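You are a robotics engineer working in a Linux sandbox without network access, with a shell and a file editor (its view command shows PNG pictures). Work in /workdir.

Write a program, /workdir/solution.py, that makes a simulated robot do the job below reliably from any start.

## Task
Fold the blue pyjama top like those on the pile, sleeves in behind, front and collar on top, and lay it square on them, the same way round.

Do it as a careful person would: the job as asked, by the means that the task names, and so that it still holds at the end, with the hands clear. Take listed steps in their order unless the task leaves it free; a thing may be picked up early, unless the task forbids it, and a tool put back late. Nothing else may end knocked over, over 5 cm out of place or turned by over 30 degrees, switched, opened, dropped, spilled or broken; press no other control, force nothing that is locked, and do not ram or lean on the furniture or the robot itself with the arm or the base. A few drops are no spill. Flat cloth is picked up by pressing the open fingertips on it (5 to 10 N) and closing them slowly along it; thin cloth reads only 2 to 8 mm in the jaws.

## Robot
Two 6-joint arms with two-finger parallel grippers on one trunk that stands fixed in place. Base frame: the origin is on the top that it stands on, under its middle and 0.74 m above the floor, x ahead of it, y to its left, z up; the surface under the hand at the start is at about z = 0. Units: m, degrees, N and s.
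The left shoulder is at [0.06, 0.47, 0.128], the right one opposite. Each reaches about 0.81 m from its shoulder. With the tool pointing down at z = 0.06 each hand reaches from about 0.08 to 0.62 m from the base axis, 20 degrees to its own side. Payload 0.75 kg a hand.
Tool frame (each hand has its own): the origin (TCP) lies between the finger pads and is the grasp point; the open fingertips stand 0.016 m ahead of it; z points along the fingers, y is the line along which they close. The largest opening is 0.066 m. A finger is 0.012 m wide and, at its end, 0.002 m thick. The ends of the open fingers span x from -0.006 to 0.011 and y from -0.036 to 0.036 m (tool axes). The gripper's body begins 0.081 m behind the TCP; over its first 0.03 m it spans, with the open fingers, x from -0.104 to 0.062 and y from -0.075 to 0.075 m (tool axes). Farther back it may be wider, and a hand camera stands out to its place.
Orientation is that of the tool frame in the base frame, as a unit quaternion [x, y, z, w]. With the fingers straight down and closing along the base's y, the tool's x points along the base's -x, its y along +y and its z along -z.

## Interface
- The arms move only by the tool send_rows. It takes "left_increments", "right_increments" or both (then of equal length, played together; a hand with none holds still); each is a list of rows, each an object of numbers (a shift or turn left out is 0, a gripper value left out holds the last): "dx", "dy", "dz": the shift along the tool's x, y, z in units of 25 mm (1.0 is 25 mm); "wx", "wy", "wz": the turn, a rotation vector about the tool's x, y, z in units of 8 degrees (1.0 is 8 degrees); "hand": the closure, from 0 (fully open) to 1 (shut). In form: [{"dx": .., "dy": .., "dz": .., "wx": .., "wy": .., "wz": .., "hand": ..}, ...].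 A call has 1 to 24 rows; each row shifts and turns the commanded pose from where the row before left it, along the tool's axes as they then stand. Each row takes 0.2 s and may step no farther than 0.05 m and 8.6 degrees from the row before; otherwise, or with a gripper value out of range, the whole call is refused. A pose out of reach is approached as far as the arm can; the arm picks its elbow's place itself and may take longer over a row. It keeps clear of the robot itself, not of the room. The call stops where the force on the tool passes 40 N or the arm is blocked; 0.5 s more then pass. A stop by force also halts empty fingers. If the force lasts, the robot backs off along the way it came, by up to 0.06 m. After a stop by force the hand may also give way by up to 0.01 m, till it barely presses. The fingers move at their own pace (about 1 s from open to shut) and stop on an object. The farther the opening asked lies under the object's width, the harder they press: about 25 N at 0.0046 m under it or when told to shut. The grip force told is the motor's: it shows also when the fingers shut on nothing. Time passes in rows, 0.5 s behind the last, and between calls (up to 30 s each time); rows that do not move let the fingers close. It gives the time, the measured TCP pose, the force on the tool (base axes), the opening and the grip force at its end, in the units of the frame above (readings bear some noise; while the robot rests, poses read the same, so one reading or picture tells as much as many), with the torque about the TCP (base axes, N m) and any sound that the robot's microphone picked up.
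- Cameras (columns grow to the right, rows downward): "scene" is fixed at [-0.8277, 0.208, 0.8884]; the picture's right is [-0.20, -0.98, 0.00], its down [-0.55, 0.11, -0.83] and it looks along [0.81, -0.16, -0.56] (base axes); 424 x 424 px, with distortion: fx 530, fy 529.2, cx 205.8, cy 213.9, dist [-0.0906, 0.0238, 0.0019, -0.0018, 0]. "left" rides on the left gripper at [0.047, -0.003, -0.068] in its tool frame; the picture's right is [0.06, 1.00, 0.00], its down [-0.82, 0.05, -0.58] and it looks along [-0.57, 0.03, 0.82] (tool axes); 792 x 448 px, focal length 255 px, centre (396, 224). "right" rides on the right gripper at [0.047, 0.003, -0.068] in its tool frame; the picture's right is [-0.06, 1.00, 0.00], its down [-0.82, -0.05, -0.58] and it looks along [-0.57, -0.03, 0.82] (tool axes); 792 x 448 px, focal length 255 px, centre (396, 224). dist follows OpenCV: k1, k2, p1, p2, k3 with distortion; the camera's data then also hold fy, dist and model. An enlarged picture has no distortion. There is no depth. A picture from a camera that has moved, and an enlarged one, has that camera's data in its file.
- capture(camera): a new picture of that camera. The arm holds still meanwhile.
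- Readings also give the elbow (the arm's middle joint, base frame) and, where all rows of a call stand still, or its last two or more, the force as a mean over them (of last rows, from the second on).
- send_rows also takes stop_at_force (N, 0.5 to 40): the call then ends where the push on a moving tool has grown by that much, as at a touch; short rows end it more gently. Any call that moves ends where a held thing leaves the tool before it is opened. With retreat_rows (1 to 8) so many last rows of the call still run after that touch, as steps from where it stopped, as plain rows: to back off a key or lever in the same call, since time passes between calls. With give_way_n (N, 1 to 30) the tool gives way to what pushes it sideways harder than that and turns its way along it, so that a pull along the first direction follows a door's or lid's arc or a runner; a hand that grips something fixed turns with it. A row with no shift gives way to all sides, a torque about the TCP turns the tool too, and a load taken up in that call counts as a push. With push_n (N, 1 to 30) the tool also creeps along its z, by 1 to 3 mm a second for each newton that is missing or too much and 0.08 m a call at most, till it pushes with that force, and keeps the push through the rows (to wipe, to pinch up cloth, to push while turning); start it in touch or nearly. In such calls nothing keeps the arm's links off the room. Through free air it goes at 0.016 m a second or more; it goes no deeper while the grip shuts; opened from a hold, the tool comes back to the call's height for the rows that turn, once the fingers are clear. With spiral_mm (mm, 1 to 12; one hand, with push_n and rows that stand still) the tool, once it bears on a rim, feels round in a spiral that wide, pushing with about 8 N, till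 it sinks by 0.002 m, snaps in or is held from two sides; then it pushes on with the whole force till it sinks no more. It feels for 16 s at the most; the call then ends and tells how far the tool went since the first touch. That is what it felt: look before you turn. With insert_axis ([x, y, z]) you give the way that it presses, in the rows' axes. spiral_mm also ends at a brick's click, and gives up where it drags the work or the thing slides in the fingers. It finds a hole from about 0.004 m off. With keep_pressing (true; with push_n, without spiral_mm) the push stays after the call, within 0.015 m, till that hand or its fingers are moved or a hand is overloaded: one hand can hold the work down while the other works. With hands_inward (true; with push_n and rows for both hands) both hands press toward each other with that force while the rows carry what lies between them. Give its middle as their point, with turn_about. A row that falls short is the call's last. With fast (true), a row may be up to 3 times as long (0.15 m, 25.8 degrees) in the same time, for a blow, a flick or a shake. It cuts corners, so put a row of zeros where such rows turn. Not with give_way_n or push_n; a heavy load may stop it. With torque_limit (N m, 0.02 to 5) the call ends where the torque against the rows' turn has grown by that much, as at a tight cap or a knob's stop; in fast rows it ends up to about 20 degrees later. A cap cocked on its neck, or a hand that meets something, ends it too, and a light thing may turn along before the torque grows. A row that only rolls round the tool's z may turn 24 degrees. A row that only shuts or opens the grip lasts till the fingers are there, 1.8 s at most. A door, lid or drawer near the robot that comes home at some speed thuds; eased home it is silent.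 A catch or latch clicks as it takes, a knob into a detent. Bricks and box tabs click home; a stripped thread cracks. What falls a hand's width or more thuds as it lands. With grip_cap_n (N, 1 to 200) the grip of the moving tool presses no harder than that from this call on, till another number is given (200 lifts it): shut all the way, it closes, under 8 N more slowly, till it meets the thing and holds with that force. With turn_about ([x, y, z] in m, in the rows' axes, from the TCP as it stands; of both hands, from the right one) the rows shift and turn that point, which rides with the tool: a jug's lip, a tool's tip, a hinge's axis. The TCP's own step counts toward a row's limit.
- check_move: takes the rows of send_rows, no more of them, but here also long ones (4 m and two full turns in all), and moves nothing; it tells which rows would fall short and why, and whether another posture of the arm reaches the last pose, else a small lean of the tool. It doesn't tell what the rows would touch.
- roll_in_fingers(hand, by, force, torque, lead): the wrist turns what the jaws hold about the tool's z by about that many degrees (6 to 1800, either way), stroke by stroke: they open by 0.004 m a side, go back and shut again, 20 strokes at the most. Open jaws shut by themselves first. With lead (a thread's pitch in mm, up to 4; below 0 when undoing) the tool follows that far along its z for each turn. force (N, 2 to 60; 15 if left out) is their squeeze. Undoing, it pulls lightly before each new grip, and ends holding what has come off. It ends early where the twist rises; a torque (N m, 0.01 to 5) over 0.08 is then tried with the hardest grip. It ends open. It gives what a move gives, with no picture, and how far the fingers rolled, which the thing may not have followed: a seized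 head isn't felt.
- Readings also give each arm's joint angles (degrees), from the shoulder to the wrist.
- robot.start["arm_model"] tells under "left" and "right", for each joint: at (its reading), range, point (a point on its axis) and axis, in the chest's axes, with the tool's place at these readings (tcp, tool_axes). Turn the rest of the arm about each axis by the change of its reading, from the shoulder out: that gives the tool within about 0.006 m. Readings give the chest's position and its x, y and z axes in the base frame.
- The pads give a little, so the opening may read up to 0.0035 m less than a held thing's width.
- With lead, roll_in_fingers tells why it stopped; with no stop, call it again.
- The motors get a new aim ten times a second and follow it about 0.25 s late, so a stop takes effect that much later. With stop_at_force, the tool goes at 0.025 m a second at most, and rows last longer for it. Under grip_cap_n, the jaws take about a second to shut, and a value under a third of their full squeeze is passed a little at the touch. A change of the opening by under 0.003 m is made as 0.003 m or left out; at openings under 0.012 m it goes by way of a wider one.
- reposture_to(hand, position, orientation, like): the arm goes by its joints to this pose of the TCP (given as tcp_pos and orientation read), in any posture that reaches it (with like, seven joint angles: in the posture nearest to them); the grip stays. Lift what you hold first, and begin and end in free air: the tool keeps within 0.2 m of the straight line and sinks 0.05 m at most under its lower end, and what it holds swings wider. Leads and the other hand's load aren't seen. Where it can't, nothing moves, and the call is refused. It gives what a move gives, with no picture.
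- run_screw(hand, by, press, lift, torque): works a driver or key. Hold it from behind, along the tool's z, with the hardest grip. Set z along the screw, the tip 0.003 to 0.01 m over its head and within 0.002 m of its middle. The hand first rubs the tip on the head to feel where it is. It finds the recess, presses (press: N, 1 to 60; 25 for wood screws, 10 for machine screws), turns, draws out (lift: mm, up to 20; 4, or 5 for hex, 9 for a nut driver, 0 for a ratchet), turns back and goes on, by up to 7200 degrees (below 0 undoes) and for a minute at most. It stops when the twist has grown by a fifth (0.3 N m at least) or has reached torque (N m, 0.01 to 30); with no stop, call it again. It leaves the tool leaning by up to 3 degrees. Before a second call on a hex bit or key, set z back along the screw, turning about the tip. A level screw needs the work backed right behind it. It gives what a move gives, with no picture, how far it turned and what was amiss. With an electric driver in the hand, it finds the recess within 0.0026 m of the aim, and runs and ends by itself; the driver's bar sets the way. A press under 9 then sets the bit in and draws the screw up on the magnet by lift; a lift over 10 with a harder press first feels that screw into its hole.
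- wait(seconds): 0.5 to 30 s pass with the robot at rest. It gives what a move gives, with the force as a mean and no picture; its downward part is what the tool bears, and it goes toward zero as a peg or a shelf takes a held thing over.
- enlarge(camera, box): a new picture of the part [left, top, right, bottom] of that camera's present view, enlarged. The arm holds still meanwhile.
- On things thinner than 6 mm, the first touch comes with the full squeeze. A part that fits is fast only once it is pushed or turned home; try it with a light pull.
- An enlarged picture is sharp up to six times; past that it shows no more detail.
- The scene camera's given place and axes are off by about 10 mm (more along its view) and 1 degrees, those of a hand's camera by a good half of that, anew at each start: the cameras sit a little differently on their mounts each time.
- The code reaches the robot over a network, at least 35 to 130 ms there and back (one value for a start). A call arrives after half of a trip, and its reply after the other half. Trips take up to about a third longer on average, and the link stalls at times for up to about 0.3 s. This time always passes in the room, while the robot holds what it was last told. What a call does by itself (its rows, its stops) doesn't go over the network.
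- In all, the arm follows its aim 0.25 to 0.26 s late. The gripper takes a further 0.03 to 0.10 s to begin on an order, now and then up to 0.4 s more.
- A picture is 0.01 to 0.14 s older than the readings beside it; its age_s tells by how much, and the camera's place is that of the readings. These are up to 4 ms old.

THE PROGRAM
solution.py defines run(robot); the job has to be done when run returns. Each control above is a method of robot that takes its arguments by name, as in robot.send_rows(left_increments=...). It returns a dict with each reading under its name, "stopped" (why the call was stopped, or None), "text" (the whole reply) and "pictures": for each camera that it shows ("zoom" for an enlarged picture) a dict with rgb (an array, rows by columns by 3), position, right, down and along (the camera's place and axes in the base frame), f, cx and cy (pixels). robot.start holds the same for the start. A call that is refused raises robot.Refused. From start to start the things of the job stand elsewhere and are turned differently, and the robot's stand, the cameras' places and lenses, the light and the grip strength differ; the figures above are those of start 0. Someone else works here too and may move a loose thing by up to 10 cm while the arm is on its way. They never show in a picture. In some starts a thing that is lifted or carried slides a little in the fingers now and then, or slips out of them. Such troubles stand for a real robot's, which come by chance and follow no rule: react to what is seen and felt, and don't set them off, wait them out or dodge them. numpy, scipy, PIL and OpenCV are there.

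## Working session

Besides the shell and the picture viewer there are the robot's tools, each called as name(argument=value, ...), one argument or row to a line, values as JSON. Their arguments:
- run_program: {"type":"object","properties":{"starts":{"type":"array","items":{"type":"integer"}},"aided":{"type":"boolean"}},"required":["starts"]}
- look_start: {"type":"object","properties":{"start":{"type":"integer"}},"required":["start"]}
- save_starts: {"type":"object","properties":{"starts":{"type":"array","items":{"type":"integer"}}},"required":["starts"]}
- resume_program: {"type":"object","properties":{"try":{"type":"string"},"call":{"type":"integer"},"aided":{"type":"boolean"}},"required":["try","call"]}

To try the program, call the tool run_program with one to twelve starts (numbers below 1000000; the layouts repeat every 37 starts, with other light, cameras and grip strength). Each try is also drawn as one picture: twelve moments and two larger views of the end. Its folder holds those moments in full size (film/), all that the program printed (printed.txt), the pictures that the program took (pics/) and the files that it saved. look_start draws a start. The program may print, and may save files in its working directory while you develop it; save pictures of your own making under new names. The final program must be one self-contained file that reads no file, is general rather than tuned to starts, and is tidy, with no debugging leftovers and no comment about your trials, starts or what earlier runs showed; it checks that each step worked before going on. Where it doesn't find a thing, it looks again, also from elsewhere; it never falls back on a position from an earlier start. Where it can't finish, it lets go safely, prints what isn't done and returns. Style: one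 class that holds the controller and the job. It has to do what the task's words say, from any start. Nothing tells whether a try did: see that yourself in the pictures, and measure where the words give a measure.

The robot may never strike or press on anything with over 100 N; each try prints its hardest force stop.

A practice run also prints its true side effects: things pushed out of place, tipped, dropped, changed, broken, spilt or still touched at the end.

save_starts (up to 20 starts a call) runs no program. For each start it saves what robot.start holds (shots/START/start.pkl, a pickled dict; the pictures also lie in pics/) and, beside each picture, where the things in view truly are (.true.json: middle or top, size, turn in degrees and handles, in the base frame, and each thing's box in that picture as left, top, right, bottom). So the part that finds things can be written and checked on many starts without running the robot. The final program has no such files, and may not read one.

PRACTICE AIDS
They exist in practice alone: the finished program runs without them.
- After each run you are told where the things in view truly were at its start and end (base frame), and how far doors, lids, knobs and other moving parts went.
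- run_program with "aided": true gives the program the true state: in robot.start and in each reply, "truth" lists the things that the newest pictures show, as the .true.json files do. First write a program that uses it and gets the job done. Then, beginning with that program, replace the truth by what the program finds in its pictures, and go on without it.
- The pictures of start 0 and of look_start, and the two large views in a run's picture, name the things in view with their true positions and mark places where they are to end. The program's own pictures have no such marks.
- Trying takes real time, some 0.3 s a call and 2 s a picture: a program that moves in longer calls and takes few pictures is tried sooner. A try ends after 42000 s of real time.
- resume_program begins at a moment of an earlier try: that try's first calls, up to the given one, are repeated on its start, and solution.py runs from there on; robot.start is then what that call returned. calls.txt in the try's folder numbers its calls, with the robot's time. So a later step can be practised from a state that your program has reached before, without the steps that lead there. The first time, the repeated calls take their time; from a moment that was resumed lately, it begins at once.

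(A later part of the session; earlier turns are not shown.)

```bash
cd /workdir && cat src/a_head.py src/b_ctrl.py
```

```text
"""Fold the blue pyjama top and lay it on the pile."""
import itertools

import cv2
import numpy as np
from scipy import ndimage
from scipy.optimize import least_squares
from scipy.spatial.transform import Rotation
from scipy.stats import theilslopes

SIDES = ("left", "right")
SIGN = {"left": 1, "right": -1}
OTHER = {"left": "right", "right": "left"}
UP = np.array([0.0, 0.0, 1.0])

# The arm: shoulder, links, joint limits, and the fingers in the tool frame.
SHOULDER = {hand: np.array([0.06, 0.47 * SIGN[hand], 0.128]) for hand in SIDES}
UPPER_ARM, FOREARM, HAND = np.array([0.06, 0.0, 0.3]), 0.3, 0.2
JOINT_MIN = np.array([-165.0, -96.0, 28.0, -115.0, 12.0, -162.0])
JOINT_MAX = np.array([165.0, 64.0, 168.0, 115.0, 117.0, 162.0])
FLANGE_TO_TOOL = np.array([[0.0, 0.0, 1.0], [0.0, 1.0, 0.0], [-1.0, 0.0, 0.0]])
FINGER_TIPS = np.array([[0.0063, -0.0347, 0.02], [0.0063, 0.0347, 0.02]])
TIP = 0.016

# By how many degrees friction makes each joint trail its command.
FRICTION = np.array([0.2, 0.7, 0.58, 0.1, 0.3, 0.1])

# The hand as balls (x, y, z in the tool frame, radius), and what stands round it (radius, height).
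HAND_BALLS = np.array(
    [[x, side * y, z, radius] for side in (1, -1) for x, y, z, radius in (
        (0.004, 0.039, -0.002, 0.008), (-0.003, 0.049, -0.046, 0.011), (-0.007, 0.07, -0.088, 0.012),
        (-0.098, 0.015, -0.113, 0.014), (0.0, 0.04, -0.105, 0.018))]
    + [[0.053, 0, -0.086, 0.009], [0, 0, -0.03, 0.01], [-0.055, 0, -0.12, 0.015], [0, 0, -0.159, 0.041],
       [0, 0, -0.203, 0.028]])
BALL_RADII = np.r_[HAND_BALLS[:, 3], np.full(6, 0.04)]
ARM_BASE, POST_FOOT = (0.117, 0.096), (0.055, 0.072)
WORK_DEPTH = 0.56

# The pile: half its side and its height. Pushed this far off its middle, it slides along these curves (1/m).
HALF, HALF_SEEN, PILE_TOP = 0.1, 0.092, 0.05
PUSH_OFFSETS, PUSH_CURVES = np.array([-0.054, -0.04, 0.0, 0.04, 0.054]), np.array([-6.5, -3.5, 0.0, 3.5, 6.5])
PUSH_LEVEL = 0.01
PUSH_STYLES = [(hand, style) for style in ((30, 0), (30, 180), (18, 0), (18, 180)) for hand in SIDES]

# The print on a folded top: x across it, y toward the collar, z above the table.
STARS = np.array([[-0.0094, -0.0209, 0.0492], [0.0398, -0.0552, 0.0513], [-0.0565, -0.0582, 0.0493],
                  [-0.0616, -0.0008, 0.0421], [0.0437, 0.0009, 0.0421]])

# The blue top: half its span when it is held out by the cuffs, and how far its collar lies beyond the big star.
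HALF_SPAN, COLLAR = 0.347, 0.12

# Along the cloth from its hem to the big star it measures at least this much, unless it is rucked.
SMOOTH_LENGTH = 0.28

# Where it is pinched (beyond the big star, off its middle line): beside the collar, and on the fold along its side.
NECK_PINCH, SIDE_PINCH, FOLD_MARGIN = (0.077, 0.088), (0.075, 0.1), 0.018

# What the jaws read with any cloth in them, and with all layers of the doubled top.
HELD, ALL_LAYERS = 0.0012, 0.0028
NECK_OPENINGS, NECK_FORCE, LINE_OPENINGS = (0.031, 0.031, 0.033), 4.0, (0.045, 0.052, 0.06)

# The way on which the top is laid out from its cuffs: distance from its hem, and height.
SPREAD_WAY = [(-0.02, 0.36), (0.0, 0.31), (0.11, 0.18), (0.235, 0.09)]

# The way on which it is lifted by its side: the shares of its way and of its turn to the pile, its offset and its height.
RISE = [(0, 0, 0.1, 0.08), (0.05, 0, 0.1, 0.2), (0.25, 0.25, 0.08, 0.28), (0.45, 0.5, 0.05, 0.36), (0.62, 0.8, 0.02, 0.44)]

# The way on which it is laid on the pile in pleats: across the pile, toward its collar, above its top, and how much
# higher and farther across than the collar's end the folded end is held.
HANG = [(-0.008, 0.1, 0.49, 0.0, 0.0), (0.007, 0.06, 0.535, 0.0, 0.0)]
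PLEATS = [[(0.017, 0.06, 0.5, 0.0, 0.0), (0.072, 0.08, 0.41, 0.0, 0.0)],
          [(0.02, 0.084, 0.33, 0.005, -0.005), (0.0, 0.08, 0.3, 0.01, -0.007), (-0.028, 0.02, 0.28, 0.02, -0.01),
           (-0.05, 0.015, 0.262, 0.02, -0.01), (-0.142, 0.022, 0.207, 0.01, -0.025)],
          [(-0.108, 0.022, 0.195, 0.01, -0.02), (-0.03, 0.014, 0.168, 0.007, -0.008)],
          [(0.037, 0.004, 0.11, 0.003, 0.002), (0.068, 0.003, 0.06, 0.0, 0.004), (0.075, 0.003, 0.042, 0.0, 0.004)]]
SIDE_LEAN, SWEEP = 35, 0.015

# Hands that reach out lean away from the robot, so what hangs from them comes down farther out by this much.
DRIFT = np.array([0.003, 0.0])

# How far cloth may peek out on each side of the folded top before it is tucked in; how deep, and at what lean.
PEEKS, TUCK_DEPTH, TUCK_LEAN = np.array([0.016, 0.018, 0.018, 0.013]), 0.015, 50

# Successive strokes on one side: how far beside the peak each is made, and at what height.
STROKES = [(0.0, 0.058), (-0.012, 0.062), (0.012, 0.059)]

# The map of the table: its columns run along x and its rows along y.
CELL, MAP_CORNER, MAP_SHAPE = 0.002, np.array([-0.2, -0.7]), (700, 450)
MAP = np.stack(np.meshgrid(np.arange(MAP_SHAPE[1]), np.arange(MAP_SHAPE[0])), -1) * CELL + MAP_CORNER

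# Spread of the joints' zero errors (degrees) and of the camera's seat (mm, degrees).
ERROR_SPREAD = np.array([1.5, 1.0, 1.2, 2.5, 2.5, 2.5, 4.0, 4.0, 4.0, 0.6, 0.6, 0.6])


def closure_for(opening):
    return 1 - opening / 0.066


def unit(v):
    v = np.asarray(v, float)
    return v / np.linalg.norm(v)


def angle_of(x, y):
    return np.degrees(np.arctan2(y, x))


def heading(v):
    return angle_of(v[..., 0], v[..., 1])


def direction(angle):
    return np.stack([np.cos(np.radians(angle)), np.sin(np.radians(angle))], -1)


def wrap(angle):
    return (angle + 180.0) % 360.0 - 180.0


def at(xy, z):
    """Points of the plane, given a third value."""
    return np.stack(np.broadcast_arrays(xy[..., 0], xy[..., 1], z), -1)


def rot(axis, angle):
    """Rotation by so many degrees about axis 0, 1 or 2."""
    c, s = np.cos(np.radians(angle)), np.sin(np.radians(angle))
    i, j = (axis + 1) % 3, (axis + 2) % 3
    m = np.zeros(np.shape(angle) + (3, 3))
    m[..., axis, axis], m[..., i, i], m[..., i, j], m[..., j, i], m[..., j, j] = 1.0, c, -s, s, c
    return m


def tool(yaw, lean=0.0, roll=0.0):
    """Fingers down, leaning toward the heading yaw and closing across it, then rolled."""
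    return rot(2, yaw) @ rot(1, 180.0 - lean) @ rot(2, -roll)


def touching(xy, axes, z=0.0):
    """The pose at which the fingertips stand on the level z at xy."""
    drop = -TIP * axes[..., 2, 2] + np.maximum(0.006 * axes[..., 2, 0], -0.011 * axes[..., 2, 0])
    return at(xy - TIP * axes[..., :2, 2], z + drop), axes


def forward(hand, q):
    """TCP position and tool axes for six joint angles."""
    s = -SIGN[hand]
    upper = rot(2, s * q[..., 0]) @ rot(1, q[..., 1])
    fore = upper @ rot(1, q[..., 2] - 90.0)
    flange = fore @ rot(0, s * q[..., 3]) @ rot(1, q[..., 4]) @ rot(0, s * q[..., 5])
    return SHOULDER[hand] + upper @ UPPER_ARM + FOREARM * fore[..., 0] + HAND * flange[..., 0], flange @ FLANGE_TO_TOOL


def inverse(hand, p, axes):
    """Elbow-up joint angles for TCP poses; not a number beyond the arm's length."""
    s, upper = -SIGN[hand], np.linalg.norm(UPPER_ARM)
    wrist = p - HAND * axes[..., 2] - SHOULDER[hand]
    out, span = np.hypot(wrist[..., 0], wrist[..., 1]), np.linalg.norm(wrist, axis=-1)
    span = np.where((span > 0.06) & (span < upper + FOREARM), span, np.nan)
    rise = np.arctan2(wrist[..., 2], out) + np.arccos((upper ** 2 + span ** 2 - FOREARM ** 2) / (2 * upper * span))
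    shoulder = 90.0 - np.degrees(rise + np.arctan2(UPPER_ARM[0], UPPER_ARM[2]))
    dip = -angle_of(out - upper * np.cos(rise), wrist[..., 2] - upper * np.sin(rise))
    m = np.swapaxes(rot(2, heading(wrist)) @ rot(1, dip), -1, -2) @ axes @ FLANGE_TO_TOOL.T
    return np.stack([s * heading(wrist), shoulder, dip - shoulder + 90.0, s * angle_of(-m[..., 2, 0], m[..., 1, 0]),
                     np.degrees(np.arccos(np.clip(m[..., 0, 0], -1, 1))), s * angle_of(m[..., 0, 2], m[..., 0, 1])], -1)


def arm_balls(hand, p, axes):
    """Centres of the balls that cover hand and forearm, and the upper arm's direction."""
    q = inverse(hand, p, axes)
    upper = rot(2, -SIGN[hand] * q[..., 0]) @ rot(1, q[..., 1])
    wrist, elbow = (p - HAND * axes[..., 2])[..., None, :], (SHOULDER[hand] + upper @ UPPER_ARM)[..., None, :]
    centres = [p[..., None, :] + HAND_BALLS[:, :3] @ np.swapaxes(axes, -1, -2),
               wrist + np.linspace(0, 1, 7)[1:, None] * (elbow - wrist)]
    return np.concatenate(centres, -2), upper[..., 2]


def clearance(hand, p, axes):
    """Room between the arm and its own base, its upper arm and the post."""
    centres, upper = arm_balls(hand, p, axes)

    def from_drum(xy, radius, height):
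        return np.maximum(np.linalg.norm(centres[..., :2] - xy, axis=-1) - radius, centres[..., 2] - height)

    offset = centres - SHOULDER[hand]
    along = np.clip((offset * upper[..., None, :]).sum(-1), 0.0, 0.3)[..., None] * upper[..., None, :]
    own = np.minimum(from_drum(SHOULDER[hand][:2], *ARM_BASE), np.linalg.norm(offset - along, axis=-1) - 0.057)
    own[..., len(HAND_BALLS):] = np.inf
    pole = np.hypot(centres[..., 0] - 0.033 + 0.34 * centres[..., 2], centres[..., 1]) - 0.023
    return (np.minimum(np.minimum(own, pole), from_drum(0.0, *POST_FOOT)) - BALL_RADII).min(-1)


def separation(left, right):
    """Room between the two arms in these poses."""
    a, b = arm_balls("left", *left)[0], arm_balls("right", *right)[0]
    gaps = np.linalg.norm(a[..., :, None, :] - b[..., None, :, :], axis=-1) - BALL_RADII[:, None] - BALL_RADII
    return gaps.min((-1, -2))


def reaches(hand, p, axes, room=0.012):
    """Whether the arm takes these poses with its joints off their limits and with room to spare."""
    q = inverse(hand, p, axes)
    front = (arm_balls(hand, p, axes)[0][..., 0] + BALL_RADII).max(-1)
    return ((q > JOINT_MIN) & (q < JOINT_MAX)).all(-1) & (clearance(hand, p, axes) > room) & (front < WORK_DEPTH)


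def pushed(pile, side, curve, length):
    """A pile's pose (x, y, yaw) after a push along an arc, and the pose of the fingertips behind it."""
    turn = np.degrees(curve * length)
    start = pile[..., 2] + 90.0 * side
    centre = pile[..., :2] + (length * np.sinc(turn / 360))[..., None] * direction(start + turn / 2)
    aside = np.interp(curve, PUSH_CURVES, PUSH_OFFSETS)[..., None]
    tips = centre - HALF * direction(start + turn) + aside * direction(start + turn - 90)
    return at(centre, pile[..., 2] + turn), at(tips, start + turn)


def pushing_pose(tips, style, z=PUSH_LEVEL):
    return touching(tips[..., :2], tool(tips[..., 2], *style), z)


def pose_miss(pile, goal):
    """How far piles are from a pose, with 4 degrees counted as a centimetre."""
    return np.hypot(np.linalg.norm(pile[..., :2] - goal[:2], axis=-1), wrap(pile[..., 2] - goal[2]) / 400)


def project(view, points):
    """Pixels and depths of points of the base frame."""
    v = (np.asarray(points) - view["origin"]) @ view["axes"]
    return view["centre"] + view["f"] * v[..., :2] / np.maximum(v[..., 2:], 1e-3), v[..., 2]


def on_plane(view, pixels, z=0.0):
    """Where the rays of pixels meet the level z."""
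    xy = (np.asarray(pixels, float) - view["centre"]) / view["f"]
    rays = np.concatenate([xy, np.ones_like(xy[..., :1])], -1) @ view["axes"].T
    return view["origin"] + rays * (z - view["origin"][2]) / np.minimum(rays[..., 2:], -1e-3)


def fit_rigid(model, seen):
    """Turn (degrees) and shift that lay model points on seen points, in the plane."""
    a, b = model - model.mean(0), seen - seen.mean(0)
    angle = angle_of((a * b).sum(), (a[:, 0] * b[:, 1] - a[:, 1] * b[:, 0]).sum())
    return angle, seen.mean(0) - rot(2, angle)[:2, :2] @ model.mean(0)


def largest_blob(mask):
    labels, count = ndimage.label(mask, np.ones((3, 3)))
    return labels == 1 + np.argmax(np.bincount(labels.ravel())[1:]) if count else mask


def disc(radius):
    return cv2.getStructuringElement(cv2.MORPH_ELLIPSE, (2 * radius + 1, 2 * radius + 1))


def opened(mask, radius):
    return cv2.morphologyEx(mask.astype(np.uint8), cv2.MORPH_OPEN, disc(radius)) > 0


def closed(mask, radius):
    return cv2.morphologyEx(mask.astype(np.uint8), cv2.MORPH_CLOSE, disc(radius)) > 0


def grown(mask, radius):
    return cv2.dilate(mask.astype(np.uint8), disc(radius)) > 0


def colours(view):
    """The picture's channels, smoothed and scaled so that the table is white."""
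    rgb = cv2.GaussianBlur(view["rgb"].astype(np.float32), (0, 0), 0.9) / view["white"]
    return rgb[..., 0], rgb[..., 1], rgb[..., 2]


def solid(mask):
    """A mask of cloth on the map with its specks dropped and its print filled in."""
    return ndimage.binary_fill_holes(closed(opened(mask, 1), 9))


def pink_mask(channels):
    """The pink cloth, told by its want of green, which is the same in warm and in cold light."""
    r, g, b = (np.log(channel + 0.02) for channel in channels)
    want = (r + b) / 2 - g
    return opened((want > 0.085) & (want < 0.38) & (r > b - 0.03) & (channels[0] > 0.12), 1)


def blue_mask(rgb):
    """The blue cloth in a picture whose colours are scaled so that the table is white."""
    r, g, b = np.moveaxis(cv2.GaussianBlur(rgb, (0, 0), 0.7), -1, 0)
    return (b - r > 0.055 + 0.14 * b) & (g - r > 0.33 * (b - r)) & (b > g)


def green_mask(rgb):
    r, g, b = np.moveaxis(cv2.GaussianBlur(rgb, (0, 0), 0.7), -1, 0)
    return opened((g > 1.15 * r + 0.01) & (g > 1.08 * b + 0.01), 1)


def print_blobs(view, cloth):
    """Middles and areas of the light patches that the cloth's mask encloses."""
    red = colours(view)[0] + colours(view)[1]
    labels, count = ndimage.label(ndimage.binary_fill_holes(cloth) & ~cloth)
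    blobs = []
    for index in range(1, count + 1):
        hole = labels == index
        if hole.sum() < 6:
            continue
        near = grown(hole, 2)
        ground, light = np.median(red[grown(hole, 4) & ~near]), np.percentile(red[hole], 90)
        if light > 1.15 * ground and np.percentile(red[near], 3) > 0.6 * ground:
            weight = np.clip(((red - ground) / (light - ground) - 0.2) / 0.6, 0, 1) * near
            blobs.append((*ndimage.center_of_mass(weight)[::-1], weight.sum()))
    return np.array(sorted(blobs, key=lambda blob: -blob[2])[:8]).reshape(-1, 3)


def match_stars(view, cloth, z):
    """Which stars of the print show at which pixels, or None."""
    blobs = print_blobs(view, cloth)
    if len(blobs) < 4:
        return None
    seen, model, best = on_plane(view, blobs[:, :2], z)[:, :2], STARS[:, :2], None
    for big, other, star in itertools.product(range(2), range(len(seen)), range(1, 5)):
        if other == big:
            continue
        got = complex(*(seen[other] - seen[big])) / complex(*(model[star] - model[0]))
        if not 0.7 < abs(got) < 1.4:
            continue
        laid = (model - model[0]) @ np.array([[got.real, got.imag], [-got.imag, got.real]]) + seen[big]
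        gaps = np.linalg.norm(laid[:, None] - seen[None], axis=2)
        cost = np.minimum(gaps.min(1), 0.018).sum() + 0.02 * big
        stars = np.flatnonzero(gaps.min(1) < 0.018)
        if len(stars) >= 4 and (best is None or cost < best[0]):
< truncated lines 330-683 >
...vel({hand: self.nearest(hand, p + 0.1 * UP, axes) for hand, (p, axes) in poses.items()},
                    closure_for(openings[0]))
        for attempt, opening in enumerate(openings):
            start = closure_for(opening)
            if attempt:
                self.hold_still(hands, [start])
            spots = {hand: poses[hand][0] + at(attempt * nudges[hand], 0.0) for hand in hands}
            self.move({hand: self.nearest(hand, spots[hand] + 0.022 * UP, poses[hand][1]) for hand in hands}, step=0.03)
            lag = {hand: (spots[hand] - self.pose(hand)[0]).clip(-0.008, 0.008) for hand in hands}
            self.move({hand: self.nearest(hand, spots[hand] + at(lag[hand], 0.002), poses[hand][1]) for hand in hands})
            self.press(hands, np.r_[np.full(4, start), np.linspace(start, 1, 2 + int(opening / 0.018))[1:]], force)
            if any(self.gap(hand) > 0.012 for hand in hands):
                self.hold_still(hands, [1.0, 1.0])
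            hands = [hand for hand in hands if self.gap(hand) < least]
            if not hands:
                break
        return not hands

    def release(self, opening, rise=0.09):
        self.hold_still(SIDES, np.full(2, closure_for(opening)))
        self.move(self.lifted(SIDES, rise))

    # ----------------------------------------------------------------- cameras

    @staticmethod
    def camera_axes(picture):
        return Rotation.from_matrix(np.c_[picture["right"], picture["down"], picture["along"]]).as_matrix()

    def camera(self, hand, q, errors):
        """True place and axes of a hand's camera for joint readings q."""
        p, axes = forward(hand, q + errors[:6])
        place, turn = self.seat[hand]
        return p + axes @ (place + errors[6:9] / 1000), axes @ turn @ Rotation.from_rotvec(errors[9:], True).as_matrix()

    def look(self, hand, box=None):
        """A picture of a hand's camera, whole or a box enlarged, with the camera's true pose."""
        if box is None:
            picture = self.robot.capture(camera=hand)["pictures"][hand]
        else:
            picture = self.robot.enlarge(camera=hand, box=box)["pictures"]["zoom"]
        axes = self.camera_axes(picture) @ self.seat[hand][1].T
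        q = self.true_joints(hand, (picture["position"] - axes @ self.seat[hand][0], axes)) - self.errors[hand][:6]
        view = dict(hand=hand, q=q, rgb=picture["rgb"], f=picture["f"],
                    centre=np.array([picture["cx"], picture["cy"]]) - 0.5)
        view["origin"], view["axes"] = self.camera(hand, q, self.errors[hand])
        view["white"] = self.table_colour(view)
        return view

    def settle_at(self, poses):
        """Come to rest in free air, where the readings also show how the command has drifted."""
        self.travel(poses, 0.0)
        self.state = self.robot.wait(seconds=0.5)
        for hand in poses:
            told, read = inverse(hand, *self.command[hand]), inverse(hand, *self.read_pose(hand))
            self.command[hand] = forward(hand, told + 0.25 * np.nan_to_num(read + self.lead[hand] - told))

    def table_colour(self, view):
        """The bare table's colour in a picture; its last known colour if too little of it shows."""
        rows, cols = np.mgrid[2:view["rgb"].shape[0]:4, 2:view["rgb"].shape[1]:4]
        spots = on_plane(view, np.stack([cols, rows], -1))
        rgb = view["rgb"][rows, cols].astype(np.float32) + 1
        known = self.white[view["hand"]]
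        tint = rgb / (1.0 if known is None else known / known.max())
        grey = tint.max(-1) < (1.35 if known is None else 1.15) * tint.min(-1)
        grey &= (np.abs(spots[..., 0] - 0.18) < 0.18) & (np.abs(spots[..., 1]) < 0.6)
        grey &= rgb.mean(-1) > 0.5 * np.percentile(rgb.mean(-1), 90)
        if grey.sum() > 500:
            self.white[view["hand"]] = np.median(rgb[grey], axis=0)
        elif known is None:
            return np.percentile(rgb, 85, axis=(0, 1)).astype(np.float32)
        return self.white[view["hand"]]

    @staticmethod
    def box_around(pixels, margin):
        """The smallest box of the picture's shape that holds the pixels."""
        low, high = np.min(pixels, 0) - margin, np.max(pixels, 0) + margin
        size = np.array([792, 448]) * np.clip(((high - low) / [792, 448]).max(), 0.2, 1.0)
        corner = np.clip((low + high - size) / 2, 0, [792, 448] - size)
        return [int(round(v)) for v in (*corner, *(corner + size))]

    def poses_that_show(self, hand, place, radius):
        """Joint angles, drawn at random, at which the camera sees a disc on the table clear of the fingers."""
        random = np.random.default_rng(0)
        p = random.uniform([0.12, -0.16, 0.16], [0.44, 0.62, 0.44], (30000, 3)) * [1, SIGN[hand], 1]
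        axes = tool(heading(p - SHOULDER[hand]) + random.uniform(-60, 60, len(p)), random.uniform(-35, 45, len(p)),
                    random.uniform(-120, 120, len(p)))
        rim = place + at(radius * direction(np.arange(0, 360, 90)), 0.0)
        eye = p + axes @ self.seat[hand][0]
        seen = (rim - eye[:, None]) @ axes @ self.seat[hand][1]
        u, v = np.moveaxis(seen[..., :2] / np.maximum(seen[..., 2:], 1e-3), -1, 0)
        shows = ((np.abs(u) < 1.2) & (v > -0.82) & ((v < -0.25) | (np.abs(u) < 0.4 + 0.3 * v)) & (v < 0.6)).all(-1)
        shows &= (eye - place)[:, 2] > 0.5 * np.linalg.norm(eye - place, axis=1)
        p, axes = p[shows], axes[shows]
        q = inverse(hand, p, axes)
        easy = (q[:, 4] > 20) & (np.abs(q[:, 3]) < 60) & (np.abs(q[:, 5]) < 130) & ((p - HAND * axes[..., 2])[:, 0] > 0.15)
        return q[easy & reaches(hand, p, axes, 0.04)]

    # ------------------------------------------------------------- calibration

    def sight_pile(self, hand):
        """Picture the pile. Gives its rough place and, if they show, its stars' pixels."""
        view = self.look(hand)
        self.brightest[hand] = np.maximum(self.brightest[hand], sum(colours(view)) / 3)
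        pink = largest_blob(closed(pink_mask(colours(view)), 2))
        if pink.sum() < 250:
            return None, None
        pixels = np.argwhere(pink)[:, ::-1]
        place = on_plane(view, pixels, 0.045).mean(0)
        view = self.look(hand, self.box_around(pixels, 8))
        match = match_stars(view, largest_blob(pink_mask(colours(view))), 0.048)
        if match is None:
            return place, None
        return place, dict(view, rgb=None, stars=match[0], pixels=match[1])

    def find_pile(self):
        """Search the table with both cameras for the pile."""
        for x, y, yaw in ((0.30, 0.34, -10), (0.20, 0.25, -20), (0.40, 0.45, 0), (0.32, 0.15, -60)):
            self.travel({hand: (np.array([x, y * SIGN[hand], 0.33]), tool(yaw * SIGN[hand], -2)) for hand in SIDES}, 0)
            places = [self.sight_pile(hand)[0] for hand in SIDES]
            places = [place for place in places if place is not None]
            if places:
                return max(places, key=lambda place: abs(place[1]))
        raise RuntimeError("no pile is in sight")

    @staticmethod
    def star_points(pile):
        return STARS @ rot(2, pile[2]).T + [pile[0], pile[1], 0.0]

    def star_rays(self, hand, q, errors, points):
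        origin, axes = self.camera(hand, q, errors)
        v = (points - origin) @ axes
        return v[:, :2] / v[:, 2:]

    def telling_poses(self, hand, place, count, batch):
        """Poses, out of a batch of those that show the pile, that together tell most about the arm's errors."""
        points = self.star_points([place[0], place[1], 0.0])
        offers = []
        for q in self.poses_that_show(hand, place, 0.1)[batch::3][:100]:
            base = self.star_rays(hand, q, np.zeros(12), points)
            slope = [self.star_rays(hand, q, 0.01 * e * ERROR_SPREAD, points) - base for e in np.eye(12)]
            slope += [self.star_rays(hand, q, np.zeros(12), points + 0.001 * e) - base for e in np.eye(3)[:2]]
            slope = np.array(slope).reshape(14, -1) / 0.01 / 0.003
            offers.append((q, slope @ slope.T))
        chosen, knowledge = [], np.eye(14)
        while offers and len(chosen) < count:
            q, gain = offers.pop(int(np.argmax([np.linalg.slogdet(knowledge + gain)[1] for _, gain in offers])))
            chosen.append(q)
            knowledge = knowledge + gain
        ordered = [inverse(hand, *self.aim(hand))]
        while chosen:
            ordered.append(chosen.pop(int(np.argmin([np.abs(q - ordered[-1]).max() for q in chosen]))))
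        return [forward(hand, q) for q in ordered[1:]]

    def fit_errors(self):
        """Fit both arms' errors and the pile's poses to all sights. Gives the latest sights' misses in degrees."""
        tips = {hand: finger_tips(self.brightest[hand]) for hand in SIDES}
        x = np.zeros(24)
        for first, *_ in self.sights:
            yaw, shift = fit_rigid(STARS[first["stars"], :2], on_plane(first, first["pixels"], 0.048)[:, :2])
            x = np.r_[x, shift, yaw]

        def misses(x):
            errors = dict(zip(SIDES, x[:24].reshape(2, 12)))
            return [self.star_rays(s["hand"], s["q"], errors[s["hand"]], self.star_points(pile)[s["stars"]])
                    - (s["pixels"] - s["centre"]) / s["f"]
                    for pile, sights in zip(x[24:].reshape(-1, 3), self.sights) for s in sights]

        def residuals(x):
            parts = [miss.ravel() / 0.003 for miss in misses(x)] + [x[:24] / np.tile(ERROR_SPREAD, 2)]
            for hand, errors in zip(SIDES, x[:24].reshape(2, 12)):
                if tips[hand] is not None:
                    place, turn = self.seat[hand]
                    v = (FINGER_TIPS - place - errors[6:9] / 1000) @ turn
                    v = v @ Rotation.from_rotvec(errors[9:], True).as_matrix()
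                    seen = (tips[hand] - [395.5, 223.5]) / 255.3
                    parts.append((v[:, :2] / v[:, 2:] - seen).ravel() / 0.006)
            return np.concatenate(parts)

        for loss in ("linear", "soft_l1"):
            x = least_squares(residuals, x, loss=loss, f_scale=2.0, x_scale="jac", max_nfev=30).x
        self.errors = dict(zip(SIDES, x[:24].reshape(2, 12)))
        self.pile_home, self.pile = x[24:27], x[-3:]
        return np.array([np.degrees(np.abs(miss).mean()) for miss in misses(x)[-len(self.sights[-1]):]])

    def gather_sights(self, place, sights):
        """Look at the print on the pile from many poses of each arm."""
        for hand in sorted(SIDES, key=lambda hand: -SIGN[hand] * place[1]):
            self.travel({OTHER[hand]: self.aside(OTHER[hand]), hand: self.home(hand)})
            for batch, count in enumerate((7, 3, 3)):
                for pose in self.telling_poses(hand, place, count, batch):
                    self.settle_at({hand: pose})
                    sights += filter(None, self.sight_pile(hand)[1:])
                if sights:
                    self.fit_errors()
                    place = at(self.pile, 0.045)
                if sum(sight["hand"] == hand for sight in sights) >= 6:
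                    break

    def calibrate(self):
        """Learn where hands, cameras and the pile truly are, from the pile where it now stands."""
        before = self.errors
        for attempt in range(3):
            place = at(self.pile, 0.045) if self.sights and not attempt else self.find_pile()
            sights = []
            self.sights.append(sights)
            self.gather_sights(place, sights)
            if sights:
                good = [sight for sight, miss in zip(sights, self.fit_errors()) if miss < 0.3]
                if len(good) >= len(sights) - 2 and all(sum(s["hand"] == hand for s in good) >= 3 for hand in SIDES):
                    sights[:] = good
                    self.fit_errors()
                    return
            self.sights.pop()
            self.errors = before
        raise RuntimeError("the cameras cannot be calibrated on the pile")

    # ------------------------------------------------------ the table from above

    def from_above(self, view, z):
        """A picture laid onto the map of the table: its colours, and where it shows anything."""
        pixels, depth = project(view, at(MAP, z))
        pixels = pixels.astype(np.float32)
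        rgb = cv2.remap(view["rgb"].astype(np.float32) / view["white"], pixels, None, cv2.INTER_LINEAR)
        free = (~grown(self.brightest[view["hand"]] < 0.55, 4)).astype(np.uint8)
        shown = cv2.remap(free, pixels, None, cv2.INTER_NEAREST) > 0
        return rgb, shown & (depth > 0.05) & (pixels > 1).all(-1) & (pixels < [790, 446]).all(-1)

    def overlook(self, hand, spot):
        """A pose whose camera sees a band along x through the spot, clear of the fingers."""
        tilt, height, back = np.meshgrid(np.arange(-4, 56, 4), np.arange(0.32, 0.53, 0.03), [0.0, 0.04, 0.08, 0.12])
        axes = tool(-90 * SIGN[hand], tilt)
        ray = axes @ rot(1, -8) @ UP
        p = at(spot + back[..., None] * unit([0.28, 0.25 * SIGN[hand]] - spot), 0.0)
        p = p + ray * (height / ray[..., 2])[..., None] - axes @ self.seat[hand][0]
        return self.cheapest(hand, p, axes, np.abs(tilt) - 120 * height + 500 * back)

    def survey(self, centre):
        """Map the table from above around a spot, each cell from its steepest view, and find the blue top on it."""
        steepest, mosaic = np.zeros(MAP_SHAPE), np.zeros(MAP_SHAPE + (3,), np.float32)
        bare = np.zeros(MAP_SHAPE, bool)
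        for inner in SIDES:
            offsets = {hand: SIGN[hand] * (0.08 if hand == inner else 0.31) for hand in SIDES}
            self.settle_at({hand: self.overlook(hand, centre + np.array([0.0, offsets[hand]])) for hand in SIDES})
            for hand in SIDES:
                view = self.look(hand)
                rgb, shown = self.from_above(view, 0.004)
                steep = shown * view["origin"][2] / np.linalg.norm(MAP - view["origin"][:2], axis=2).clip(0.05)
                steep[grown(opened((rgb.max(2) < 0.3) & ~blue_mask(rgb), 4), 3)] *= 0.01
                mosaic[steep > steepest] = rgb[steep > steepest]
                steepest = np.maximum(steepest, steep)
                bare |= (steep > 1.2) & (rgb.min(2) > 0.4) & ~grown(solid(blue_mask(rgb) | ~shown), 2)
        self.cloth = largest_blob(opened(solid(blue_mask(mosaic)) & ~bare, 2))
        self.mosaic = mosaic

    def overhead(self, hand, place, height):
        """A pose whose camera looks down on a place from straight above, or nearly, between the open fingers."""
        yaw, tilt, far = np.meshgrid(np.arange(0, 360, 15.0), np.arange(0, 40, 3.0), height + np.array([0, -0.03, -0.06]))
        toward = rot(2, heading(place - SHOULDER[hand]))
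        axes = toward @ rot(1, -tilt) @ toward.T @ tool(yaw, 16)
        p = place - far[..., None] * (axes @ rot(1, -16) @ UP) - axes @ self.seat[hand][0]
        q = inverse(hand, p, axes)
        return self.cheapest(hand, p, axes, tilt - 150 * far + 0.04 * (np.abs(q[..., 3]) + np.abs(q[..., 5])))
```

```bash
cd /workdir && sed -n 325,427p src/a_head.py
```

```text
        laid = (model - model[0]) @ np.array([[got.real, got.imag], [-got.imag, got.real]]) + seen[big]
        gaps = np.linalg.norm(laid[:, None] - seen[None], axis=2)
        cost = np.minimum(gaps.min(1), 0.018).sum() + 0.02 * big
        stars = np.flatnonzero(gaps.min(1) < 0.018)
        if len(stars) >= 4 and (best is None or cost < best[0]):
            best = (cost, stars, blobs[gaps.argmin(1)[stars], :2])
    return best and best[1:]


def finger_tips(brightest):
    """Pixels of the open fingers' upper corners, from each pixel's greatest brightness so far."""
    labels, _ = ndimage.label(opened(brightest[:300] < 0.55, 1))
    tips = []
    for side, column in ((1, 190), (-1, 600)):
        rows, cols = np.nonzero(labels == np.bincount(labels[200:260, column], minlength=2)[1:].argmax() + 1)
        if not len(rows):
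            return None
        corner = np.argmax(side * cols - 1.5 * rows)
        tips.append([cols[corner], rows[corner]])
    tips = np.array(tips, float)
    return tips if (np.abs(tips - [[303, 175], [489, 175]]) < 45).all() else None


def to_cell(xy):
    """Column and row in the map of the table."""
    return (np.asarray(xy)[..., :2] - MAP_CORNER) / CELL


def on_map(image, xy):
    """The values of a map at spots of the table."""
    column, row = np.moveaxis(np.rint(to_cell(xy)).astype(int), -1, 0)
    return image[row.clip(0, MAP_SHAPE[0] - 1), column.clip(0, MAP_SHAPE[1] - 1)]


def far_edge(mosaic):
    """The x at which the table ends, or as far as the hands may go."""
    logs = np.log(cv2.GaussianBlur(mosaic, (0, 0), 1.0) + 0.02)
    logs[ndimage.minimum_filter(mosaic.min(2), 5) < 0.25] = np.nan
    features = np.dstack([logs[..., 0] - logs[..., 2], 0.4 * logs[..., 1]])[np.abs(MAP[:, 0, 1]) < 0.4]
    step = np.linalg.norm(features[:, 6:] - features[:, :-6], axis=2)
    share = ndimage.maximum_filter1d(step > 0.045, 9, axis=1).sum(0) / np.isfinite(step).sum(0).clip(150)
    edges = MAP[0, 3:-3, 0][(share > 0.7) & (MAP[0, 3:-3, 0] > 0.3)]
    return min(edges[0] + 0.008, WORK_DEPTH) if len(edges) else WORK_DEPTH


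def fit_square(inside, shown, expected):
    """The pose (x, y, yaw) of a square of the pile's size that best covers a mask of the map."""
    evidence = np.where(shown, np.where(inside, 1, -1), 0).astype(np.float32)
    near = np.linalg.norm(MAP - expected[:2], axis=2) < 0.16
    offsets = np.stack(np.meshgrid(*[np.arange(-80, 81)] * 2), -1) * CELL
    offers = []
    for yaw in expected[2] + np.arange(-44, 45, 2):
        beyond = np.abs(offsets @ rot(2, yaw)[:2, :2]).max(-1) - HALF_SEEN
        score = near * cv2.filter2D(evidence, -1, np.clip(0.5 - beyond / 0.03, 0, 1).astype(np.float32))
        offers.append((score.max() * (CELL / HALF_SEEN / 2) ** 2, *MAP[np.unravel_index(score.argmax(), MAP_SHAPE)], yaw))
    return np.array(max(offers)[1:]) if max(offers)[0] > 0.45 else None


def farthest_spots(mask):
    """Two spots just inside the ends of a mask's longest chord, the left one first."""
    cells = MAP[mask]
    rim = cv2.convexHull(cells.astype(np.float32))[:, 0]
    spans = np.linalg.norm(rim[:, None] - rim, axis=2)
    ends = rim[list(np.unravel_index(spans.argmax(), spans.shape))]
    return [cells[np.linalg.norm(cells - end, axis=1) < 0.026].mean(0) for end in ends[np.argsort(-ends[:, 1])]]


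def extent(cells, axis, where):
    """From where to where along an axis cells lie, on the line at which the other coordinate has a value."""
    on_line = cells[np.abs(cells[:, 1 - axis] - where) < 0.003, axis]
    return (on_line.min(), on_line.max()) if len(on_line) else (0.0, 0.0)


def big_star(cloth, mosaic):
    """Where the big star shows on the blue top, or None."""
    star = largest_blob(opened(cloth & ~blue_mask(mosaic) & (mosaic[..., 0] > 0.45), 1))
    return MAP[star].mean(0) if star.sum() * CELL ** 2 > 0.0004 else None


def measure_top(cloth, mosaic, toward):
    """The measures of the top if it lies flat and doubled over, its print up and its collar about toward; else None.

    Its origin is the middle of the fold; from there its axes run to the hem and across.
    """
    star, across = big_star(cloth, mosaic), np.linspace(-0.11, 0.11, 23)
    if star is None:
        return None
    axes = rot(2, heading(toward))[:2, :2]
    edges = np.array([extent((MAP[cloth] - star) @ axes, 0, v) for v in across])
    slopes, offsets = np.transpose([theilslopes(edge, across)[:2] for edge in edges.T])
    waves = np.percentile(np.abs(edges - offsets - across[:, None] * slopes), 80, axis=0)
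    axes = axes @ rot(2, -np.degrees(np.arctan(slopes[0])))[:2, :2]
    top = dict(origin=star + offsets[0] * axes[:, 0], axes=axes, length=offsets[1] - offsets[0], star=-offsets[0])
    flat = waves.max() < 0.012 and abs(slopes[1] - slopes[0]) < 0.2
    return top if flat and 0.18 < top["length"] < 0.27 and 0.04 < top["star"] < 0.11 else None


def side_profile(cells, side):
    """One side of the top on the pile: where along it it reaches out farthest, how far, and where its edge lies."""
    cells = cells @ rot(2, 90 * side)[:2, :2]
    places = np.linspace(-0.1, 0.1, 51)
    reach = np.array([extent(cells, 0, place)[1] for place in places])
    return np.median(places[reach > reach.max() - 0.003]), reach.max(), np.percentile(reach[np.abs(places) < 0.075], 30)
```

```bash
cd /workdir && sed -n 1,262p src/b_ctrl.py
```

```text
class Folder:
    """The arms' controller and the folding job."""

    def __init__(self, robot):
        self.robot = robot
        self.state = robot.start
        self.errors = {hand: np.zeros(12) for hand in SIDES}
        self.command = {hand: self.read_pose(hand) for hand in SIDES}
        self.lead = {hand: np.zeros(6) for hand in SIDES}  # how far the joints' commands run ahead of their aims
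        self.seat = {}
        for hand in SIDES:
            p, axes = self.command[hand]
            picture = robot.start["pictures"][hand]
            self.seat[hand] = (axes.T @ (picture["position"] - p), axes.T @ self.camera_axes(picture))
        self.white = {hand: None for hand in SIDES}
        self.brightest = {hand: np.zeros((448, 792), np.float32) for hand in SIDES}
        self.pile = None  # x, y and yaw of the pile as last seen
        self.pile_home = None  # where the pile belongs
        self.sights = []  # for each place at which the pile has stood, the sights of its print
        self.side = 1  # the sign of y on the pile's side of the table
        self.edge = WORK_DEPTH  # x of the table's far edge
        self.cloth = np.zeros(MAP_SHAPE, bool)  # the cells that the blue top covered at the last look
        self.mosaic = None  # the table from above at that look
        self.push_table = None  # see push_styles

    # ------------------------------------------------------------------- poses

    def read_pose(self, hand):
        return (np.array(self.state[hand + "_tcp_pos"], float),
                Rotation.from_quat(self.state[hand + "_orientation"]).as_matrix())

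    def true_joints(self, hand, pose):
        q = inverse(hand, *pose)
        if np.isnan(q).any():
            q = np.array(self.state[hand + "_joint angles"])[[0, 1, 3, 4, 5, 6]]
        return q + self.errors[hand][:6]

    def pose(self, hand):
        """Where the hand truly is."""
        return forward(hand, self.true_joints(hand, self.read_pose(hand)))

    def aim(self, hand):
        """Where the hand is meant to be, in true terms."""
        return forward(hand, self.true_joints(hand, self.command[hand]) - self.lead[hand])

    def gap(self, hand):
        return self.state[hand + "_finger_gap"]

    @staticmethod
    def cheapest(hand, p, axes, cost):
        """Of many poses, the one of least cost that the arm reaches."""
        p, axes = np.broadcast_to(p, axes.shape[:-1]).reshape(-1, 3), axes.reshape(-1, 3, 3)
        cost = np.where(reaches(hand, p, axes), np.ravel(cost), np.inf)
        if not np.isfinite(cost).any():
            raise RuntimeError(f"the {hand} hand cannot reach {p[0].round(2)}")
        return p[cost.argmin()], axes[cost.argmin()]

    def nearest(self, hand, p, axes):
        """The pose, leant over as little as the arm demands."""
        tilt, swing = np.meshgrid(np.arange(0, 112, 2.0), np.arange(-180, 180, 30.0))
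        toward = rot(2, heading(p - SHOULDER[hand]) + swing)
        turned = toward @ rot(1, -tilt) @ np.swapaxes(toward, -1, -2) @ axes
        return self.cheapest(hand, p, turned, tilt * (1 + 0.3 * np.abs(np.sin(np.radians(swing)))))

    def facing(self, hand, p, lean=0.0):
        """A pose in the arm's own plane that leans outward by about lean."""
        return self.nearest(hand, np.asarray(p, float), tool(heading(p - SHOULDER[hand]), lean))

    def home(self, hand):
        return self.facing(hand, [0.30, 0.36 * SIGN[hand], 0.32])

    def aside(self, hand):
        return self.facing(hand, [0.33, 0.52 * SIGN[hand], 0.36], 20)

    def lifted(self, hands, height):
        return {hand: self.nearest(hand, self.aim(hand)[0] + height * UP, self.aim(hand)[1]) for hand in hands}

    @staticmethod
    def fingertip_offers(hand, place, along, lean, play, roll=0):
        """Poses and costs for fingertips at a place that lean along a heading and close across it, give or take play."""
        yaw, tilt, flip = (a.ravel() for a in np.meshgrid(np.arange(-play, play + 1, 10.0), np.arange(-40, 56, 5.0), [0, 180]))
        p, axes = touching(place[:2], tool(along + yaw, tilt, roll + flip), place[2])
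        cost = np.abs(tilt - lean) + 0.5 * np.abs(yaw) + 0.15 * np.abs(inverse(hand, p, axes)[..., 5])
        return p, axes, np.where(reaches(hand, p + 0.07 * UP, axes), 20 * cost, np.inf)

    @staticmethod
    def pair(offers):
        """Of each hand's offers (positions, axes, costs), the cheapest two that are in reach and clear of each other."""
        poses, costs = {}, {}
        for hand, (p, axes, cost) in offers.items():
            lowest = (arm_balls(hand, p, axes)[0][..., 2] - BALL_RADII).min(-1)
            cost = cost + 8 * (45 - inverse(hand, p, axes)[:, 2]).clip(0) ** 2
            order = np.argsort(cost)
            order = order[(reaches(hand, p, axes) & (lowest > np.minimum(p[:, 2] - 0.03, 0.12)))[order]]
            order = np.r_[order[:30], order[30:430:8]]
            poses[hand], costs[hand] = (p[order], axes[order]), cost[order]
        room = separation([part[:, None] for part in poses["left"]], poses["right"])
        total = np.where(room > 0.022, costs["left"][:, None] + costs["right"], np.inf)
        if not np.isfinite(total).any():
            raise RuntimeError("the hands cannot reach there together")
        chosen = np.unravel_index(total.argmin(), total.shape)
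        return {hand: (poses[hand][0][index], poses[hand][1][index]) for hand, index in zip(SIDES, chosen)}

    def carrying(self, holds, before):
        """Poses that hold cloth at points, like those before. Each hand is to lean along a heading by a given angle.

        Leaning otherwise twists the cloth in its plane, so a hand short of reach rather cants to the side.
        """
        lean, cant, yaw = (a.ravel() for a in np.meshgrid(np.arange(-40, 106, 5.0), np.arange(-100, 101, 5.0), [-14, 0, 14]))
        offers = {}
        for hand, (point, along, wanted, weight) in holds.items():
            axes = rot(2, along + yaw) @ rot(0, cant) @ tool(0, lean)
            turn = np.degrees(Rotation.from_matrix(before[hand][1].T @ axes).magnitude())
            cost = weight * (lean - wanted) ** 2 + 0.5 * cant ** 2 + 4 * yaw ** 2 + 0.4 * turn ** 2
            offers[hand] = (point - 0.008 * axes[..., 2], axes, cost)
        return self.pair(offers)

    # ------------------------------------------------------------------ motion

    def play(self, paths, grip=None, **options):
        """Send each hand through its true poses, one a row. Tells whether it got there."""
        rows = {hand: np.array([inverse(hand, *pose) for pose in path]) for hand, path in paths.items()}
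        if any(np.isnan(q).any() for q in rows.values()):
            raise RuntimeError("a hand's way leaves its reach")
        count = len(next(iter(rows.values())))
        closure = [None] * count if grip is None else np.broadcast_to(grip, count)
        for first in range(0, count, 24):
            increments = {hand + "_increments": [self.row(hand, q, shut) for q, shut in
                                                 zip(rows[hand][first:first + 24], closure[first:])] for hand in rows}
            self.state = self.robot.send_rows(**increments, **options)
            if not self.follow(paths):
                return False
        return True

    def row(self, hand, q, closure):
        """The row that takes an arm to true joint angles, leading each joint by as much as it trails."""
        change = (2 * (q - inverse(hand, *self.aim(hand)))).clip(-FRICTION / 2, FRICTION / 2)
        self.lead[hand] = (self.lead[hand] + change).clip(-FRICTION, FRICTION)
        pose = forward(hand, q - self.errors[hand][:6] + self.lead[hand])
        p, axes = self.command[hand]
        shift = axes.T @ (pose[0] - p) / 0.025
        turn = Rotation.from_matrix(axes.T @ pose[1]).as_rotvec(degrees=True) / 8
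        self.command[hand] = pose
        row = dict(zip(("dx", "dy", "dz", "wx", "wy", "wz"), map(float, (*shift, *turn))))
        return row if closure is None else dict(row, hand=float(closure))

    def follow(self, hands):
        """Take over the measured pose as the command where the robot has done so."""
        astray = any(np.linalg.norm(self.read_pose(hand)[0] - self.command[hand][0]) > 0.045 for hand in hands)
        if self.state["stopped"] or astray or "measured one" in self.state["text"]:
            for hand in hands:
                self.command[hand], self.lead[hand] = self.read_pose(hand), np.zeros(6)
            return False
        return True

    @staticmethod
    def swinging(hand, start, end):
        """A curve (from 0..1 to poses) on which the joints turn evenly."""
        qa, qb = inverse(hand, *start), inverse(hand, *end)
        return lambda t: forward(hand, qa + t[:, None] * (qb - qa))

    def straight(self, hand, start, end):
        """A curve on which the TCP keeps to a line."""
        spin = Rotation.from_matrix(start[1].T @ end[1]).as_rotvec()

        def curve(t):
            axes = start[1] @ Rotation.from_rotvec(t[:, None] * spin).as_matrix()
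            if np.linalg.norm(spin) > np.radians(75):
                axes = self.swinging(hand, start, end)(t)[1]
            return start[0] + t[:, None] * (end[0] - start[0]), axes
        return curve

    def route(self, goals, shape, step=0.04, turn=7.2):
        """Rows through successive goals ({hand: pose}), none longer than step and turn."""
        now = {hand: self.aim(hand) for hand in SIDES if any(hand in goal for goal in goals)}
        paths = {hand: [] for hand in now}
        fine = np.linspace(0, 1, 25)
        for goal in goals:
            curves = {hand: shape(hand, now[hand], goal.get(hand, now[hand])) for hand in now}
            effort = np.full(len(fine) - 1, 1e-9)
            for p, axes in (curve(fine) for curve in curves.values()):
                angle = np.degrees(Rotation.from_matrix(np.swapaxes(axes[:-1], 1, 2) @ axes[1:]).magnitude())
                effort = np.max([effort, np.linalg.norm(np.diff(p, axis=0), axis=1) / step, angle / turn], axis=0)
            total = np.r_[0, np.cumsum(effort)]
            times = np.interp(np.linspace(0, total[-1], int(np.ceil(total[-1])) + 1)[1:], total, fine)
            for hand in now:
                paths[hand] += zip(*curves[hand](times))
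                now[hand] = paths[hand][-1]
        return paths

    def move(self, *goals, step=0.04, grip=None):
        return self.play(self.route(goals, self.straight, step), grip)

    def stacked(self, paths):
        """Each hand's positions and axes along its way, from where it is now."""
        return {hand: [np.array(part) for part in zip(self.aim(hand), *paths.get(hand, []))] for hand in SIDES}

    def is_free(self, paths):
        """Whether ways keep off the robot, off each other and above the things on the table."""
        poses = self.stacked(paths)
        rooms = [separation(poses["left"], poses["right"]) - 0.03]
        for hand in paths:
            centres = arm_balls(hand, *poses[hand])[0]
            rooms += [clearance(hand, *poses[hand]) - 0.012, (centres[..., 2] - BALL_RADII).min(-1) - 0.125,
                      WORK_DEPTH - (centres[..., 0] + BALL_RADII).max(-1)]
        return all(room.min() > min(0, room[0], room[-1]) - 0.008 for room in rooms) and rooms[0][-1] > -0.02

    def travel(self, goal, grip=None):
        """Go through free air: at once, one hand after the other, or by way of home; fast if the arms keep apart."""
        for _ in range(3):
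            singles = [{hand: pose} for hand, pose in goal.items()]
            homes = {hand: self.home(hand) for hand in SIDES}
            plans = list(itertools.product(([goal], singles, singles[::-1], [homes, goal]), (self.swinging, self.straight)))
            plan = next((plan for plan in plans if self.is_free(self.route(*plan))), plans[-2])
            fast = bool(separation(*self.stacked(self.route(*plan)).values()).min() > 0.06)
            paths = self.route(*plan, 0.08, 17.0) if fast else self.route(*plan)
            if self.play({hand: path + path[-1:] for hand, path in paths.items()}, grip, fast=fast):
                return
        raise RuntimeError("the arms are blocked")

    def hold_still(self, hands, closure, **options):
        return self.play({hand: [self.aim(hand)] * len(closure) for hand in hands}, closure, **options)

    def press(self, hands, closure, force):
        """Push the fingertips down while the jaws take the given closures."""
        before = {hand: self.command[hand] for hand in hands}
        if self.hold_still(hands, closure, push_n=force):
            for hand, (p, axes) in before.items():
                self.command[hand] = (p + axes[:, 2] * ((self.read_pose(hand)[0] - p) @ axes[:, 2] + 0.008), axes)

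    def feel_along(self, hand, way, axes):
        """Lead the fingertips through points one by one, making up for the distance by which the hand trails."""
        lead = np.zeros(3)
        for point in way:
            goal = touching(point[:2], axes, point[2])[0]
            self.move({hand: self.nearest(hand, goal + lead, axes)}, step=0.02)
            lead = (lead + 0.7 * (goal - self.pose(hand)[0])).clip(-0.014, 0.014)

    def holding(self):
        return all(self.gap(hand) > HELD for hand in SIDES)

    def carry(self, goals, step):
        """Move what both hands hold through poses; after a stop, on to the last one. Tells whether they still hold it."""
        if not self.move(*goals, step=step) and self.holding():
            self.move(goals[-1], step=step)
        return self.holding()

    def pinch(self, poses, openings, nudges, force=6.0, least=HELD):
        """Press on the poses and gather cloth. Tells whether both hands hold enough.

        A hand that does not tries again from the next opening, with its spot moved by its nudge.
        """
        hands = list(poses)
        self.travel({hand: self.nearest(hand, p + 0.1 * UP, axes) for hand, (p, axes) in poses.items()},
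                    closure_for(openings[0]))
        for attempt, opening in enumerate(openings):
            start = closure_for(opening)
            if attempt:
                self.hold_still(hands, [start])
            spots = {hand: poses[hand][0] + at(attempt * nudges[hand], 0.0) for hand in hands}
```

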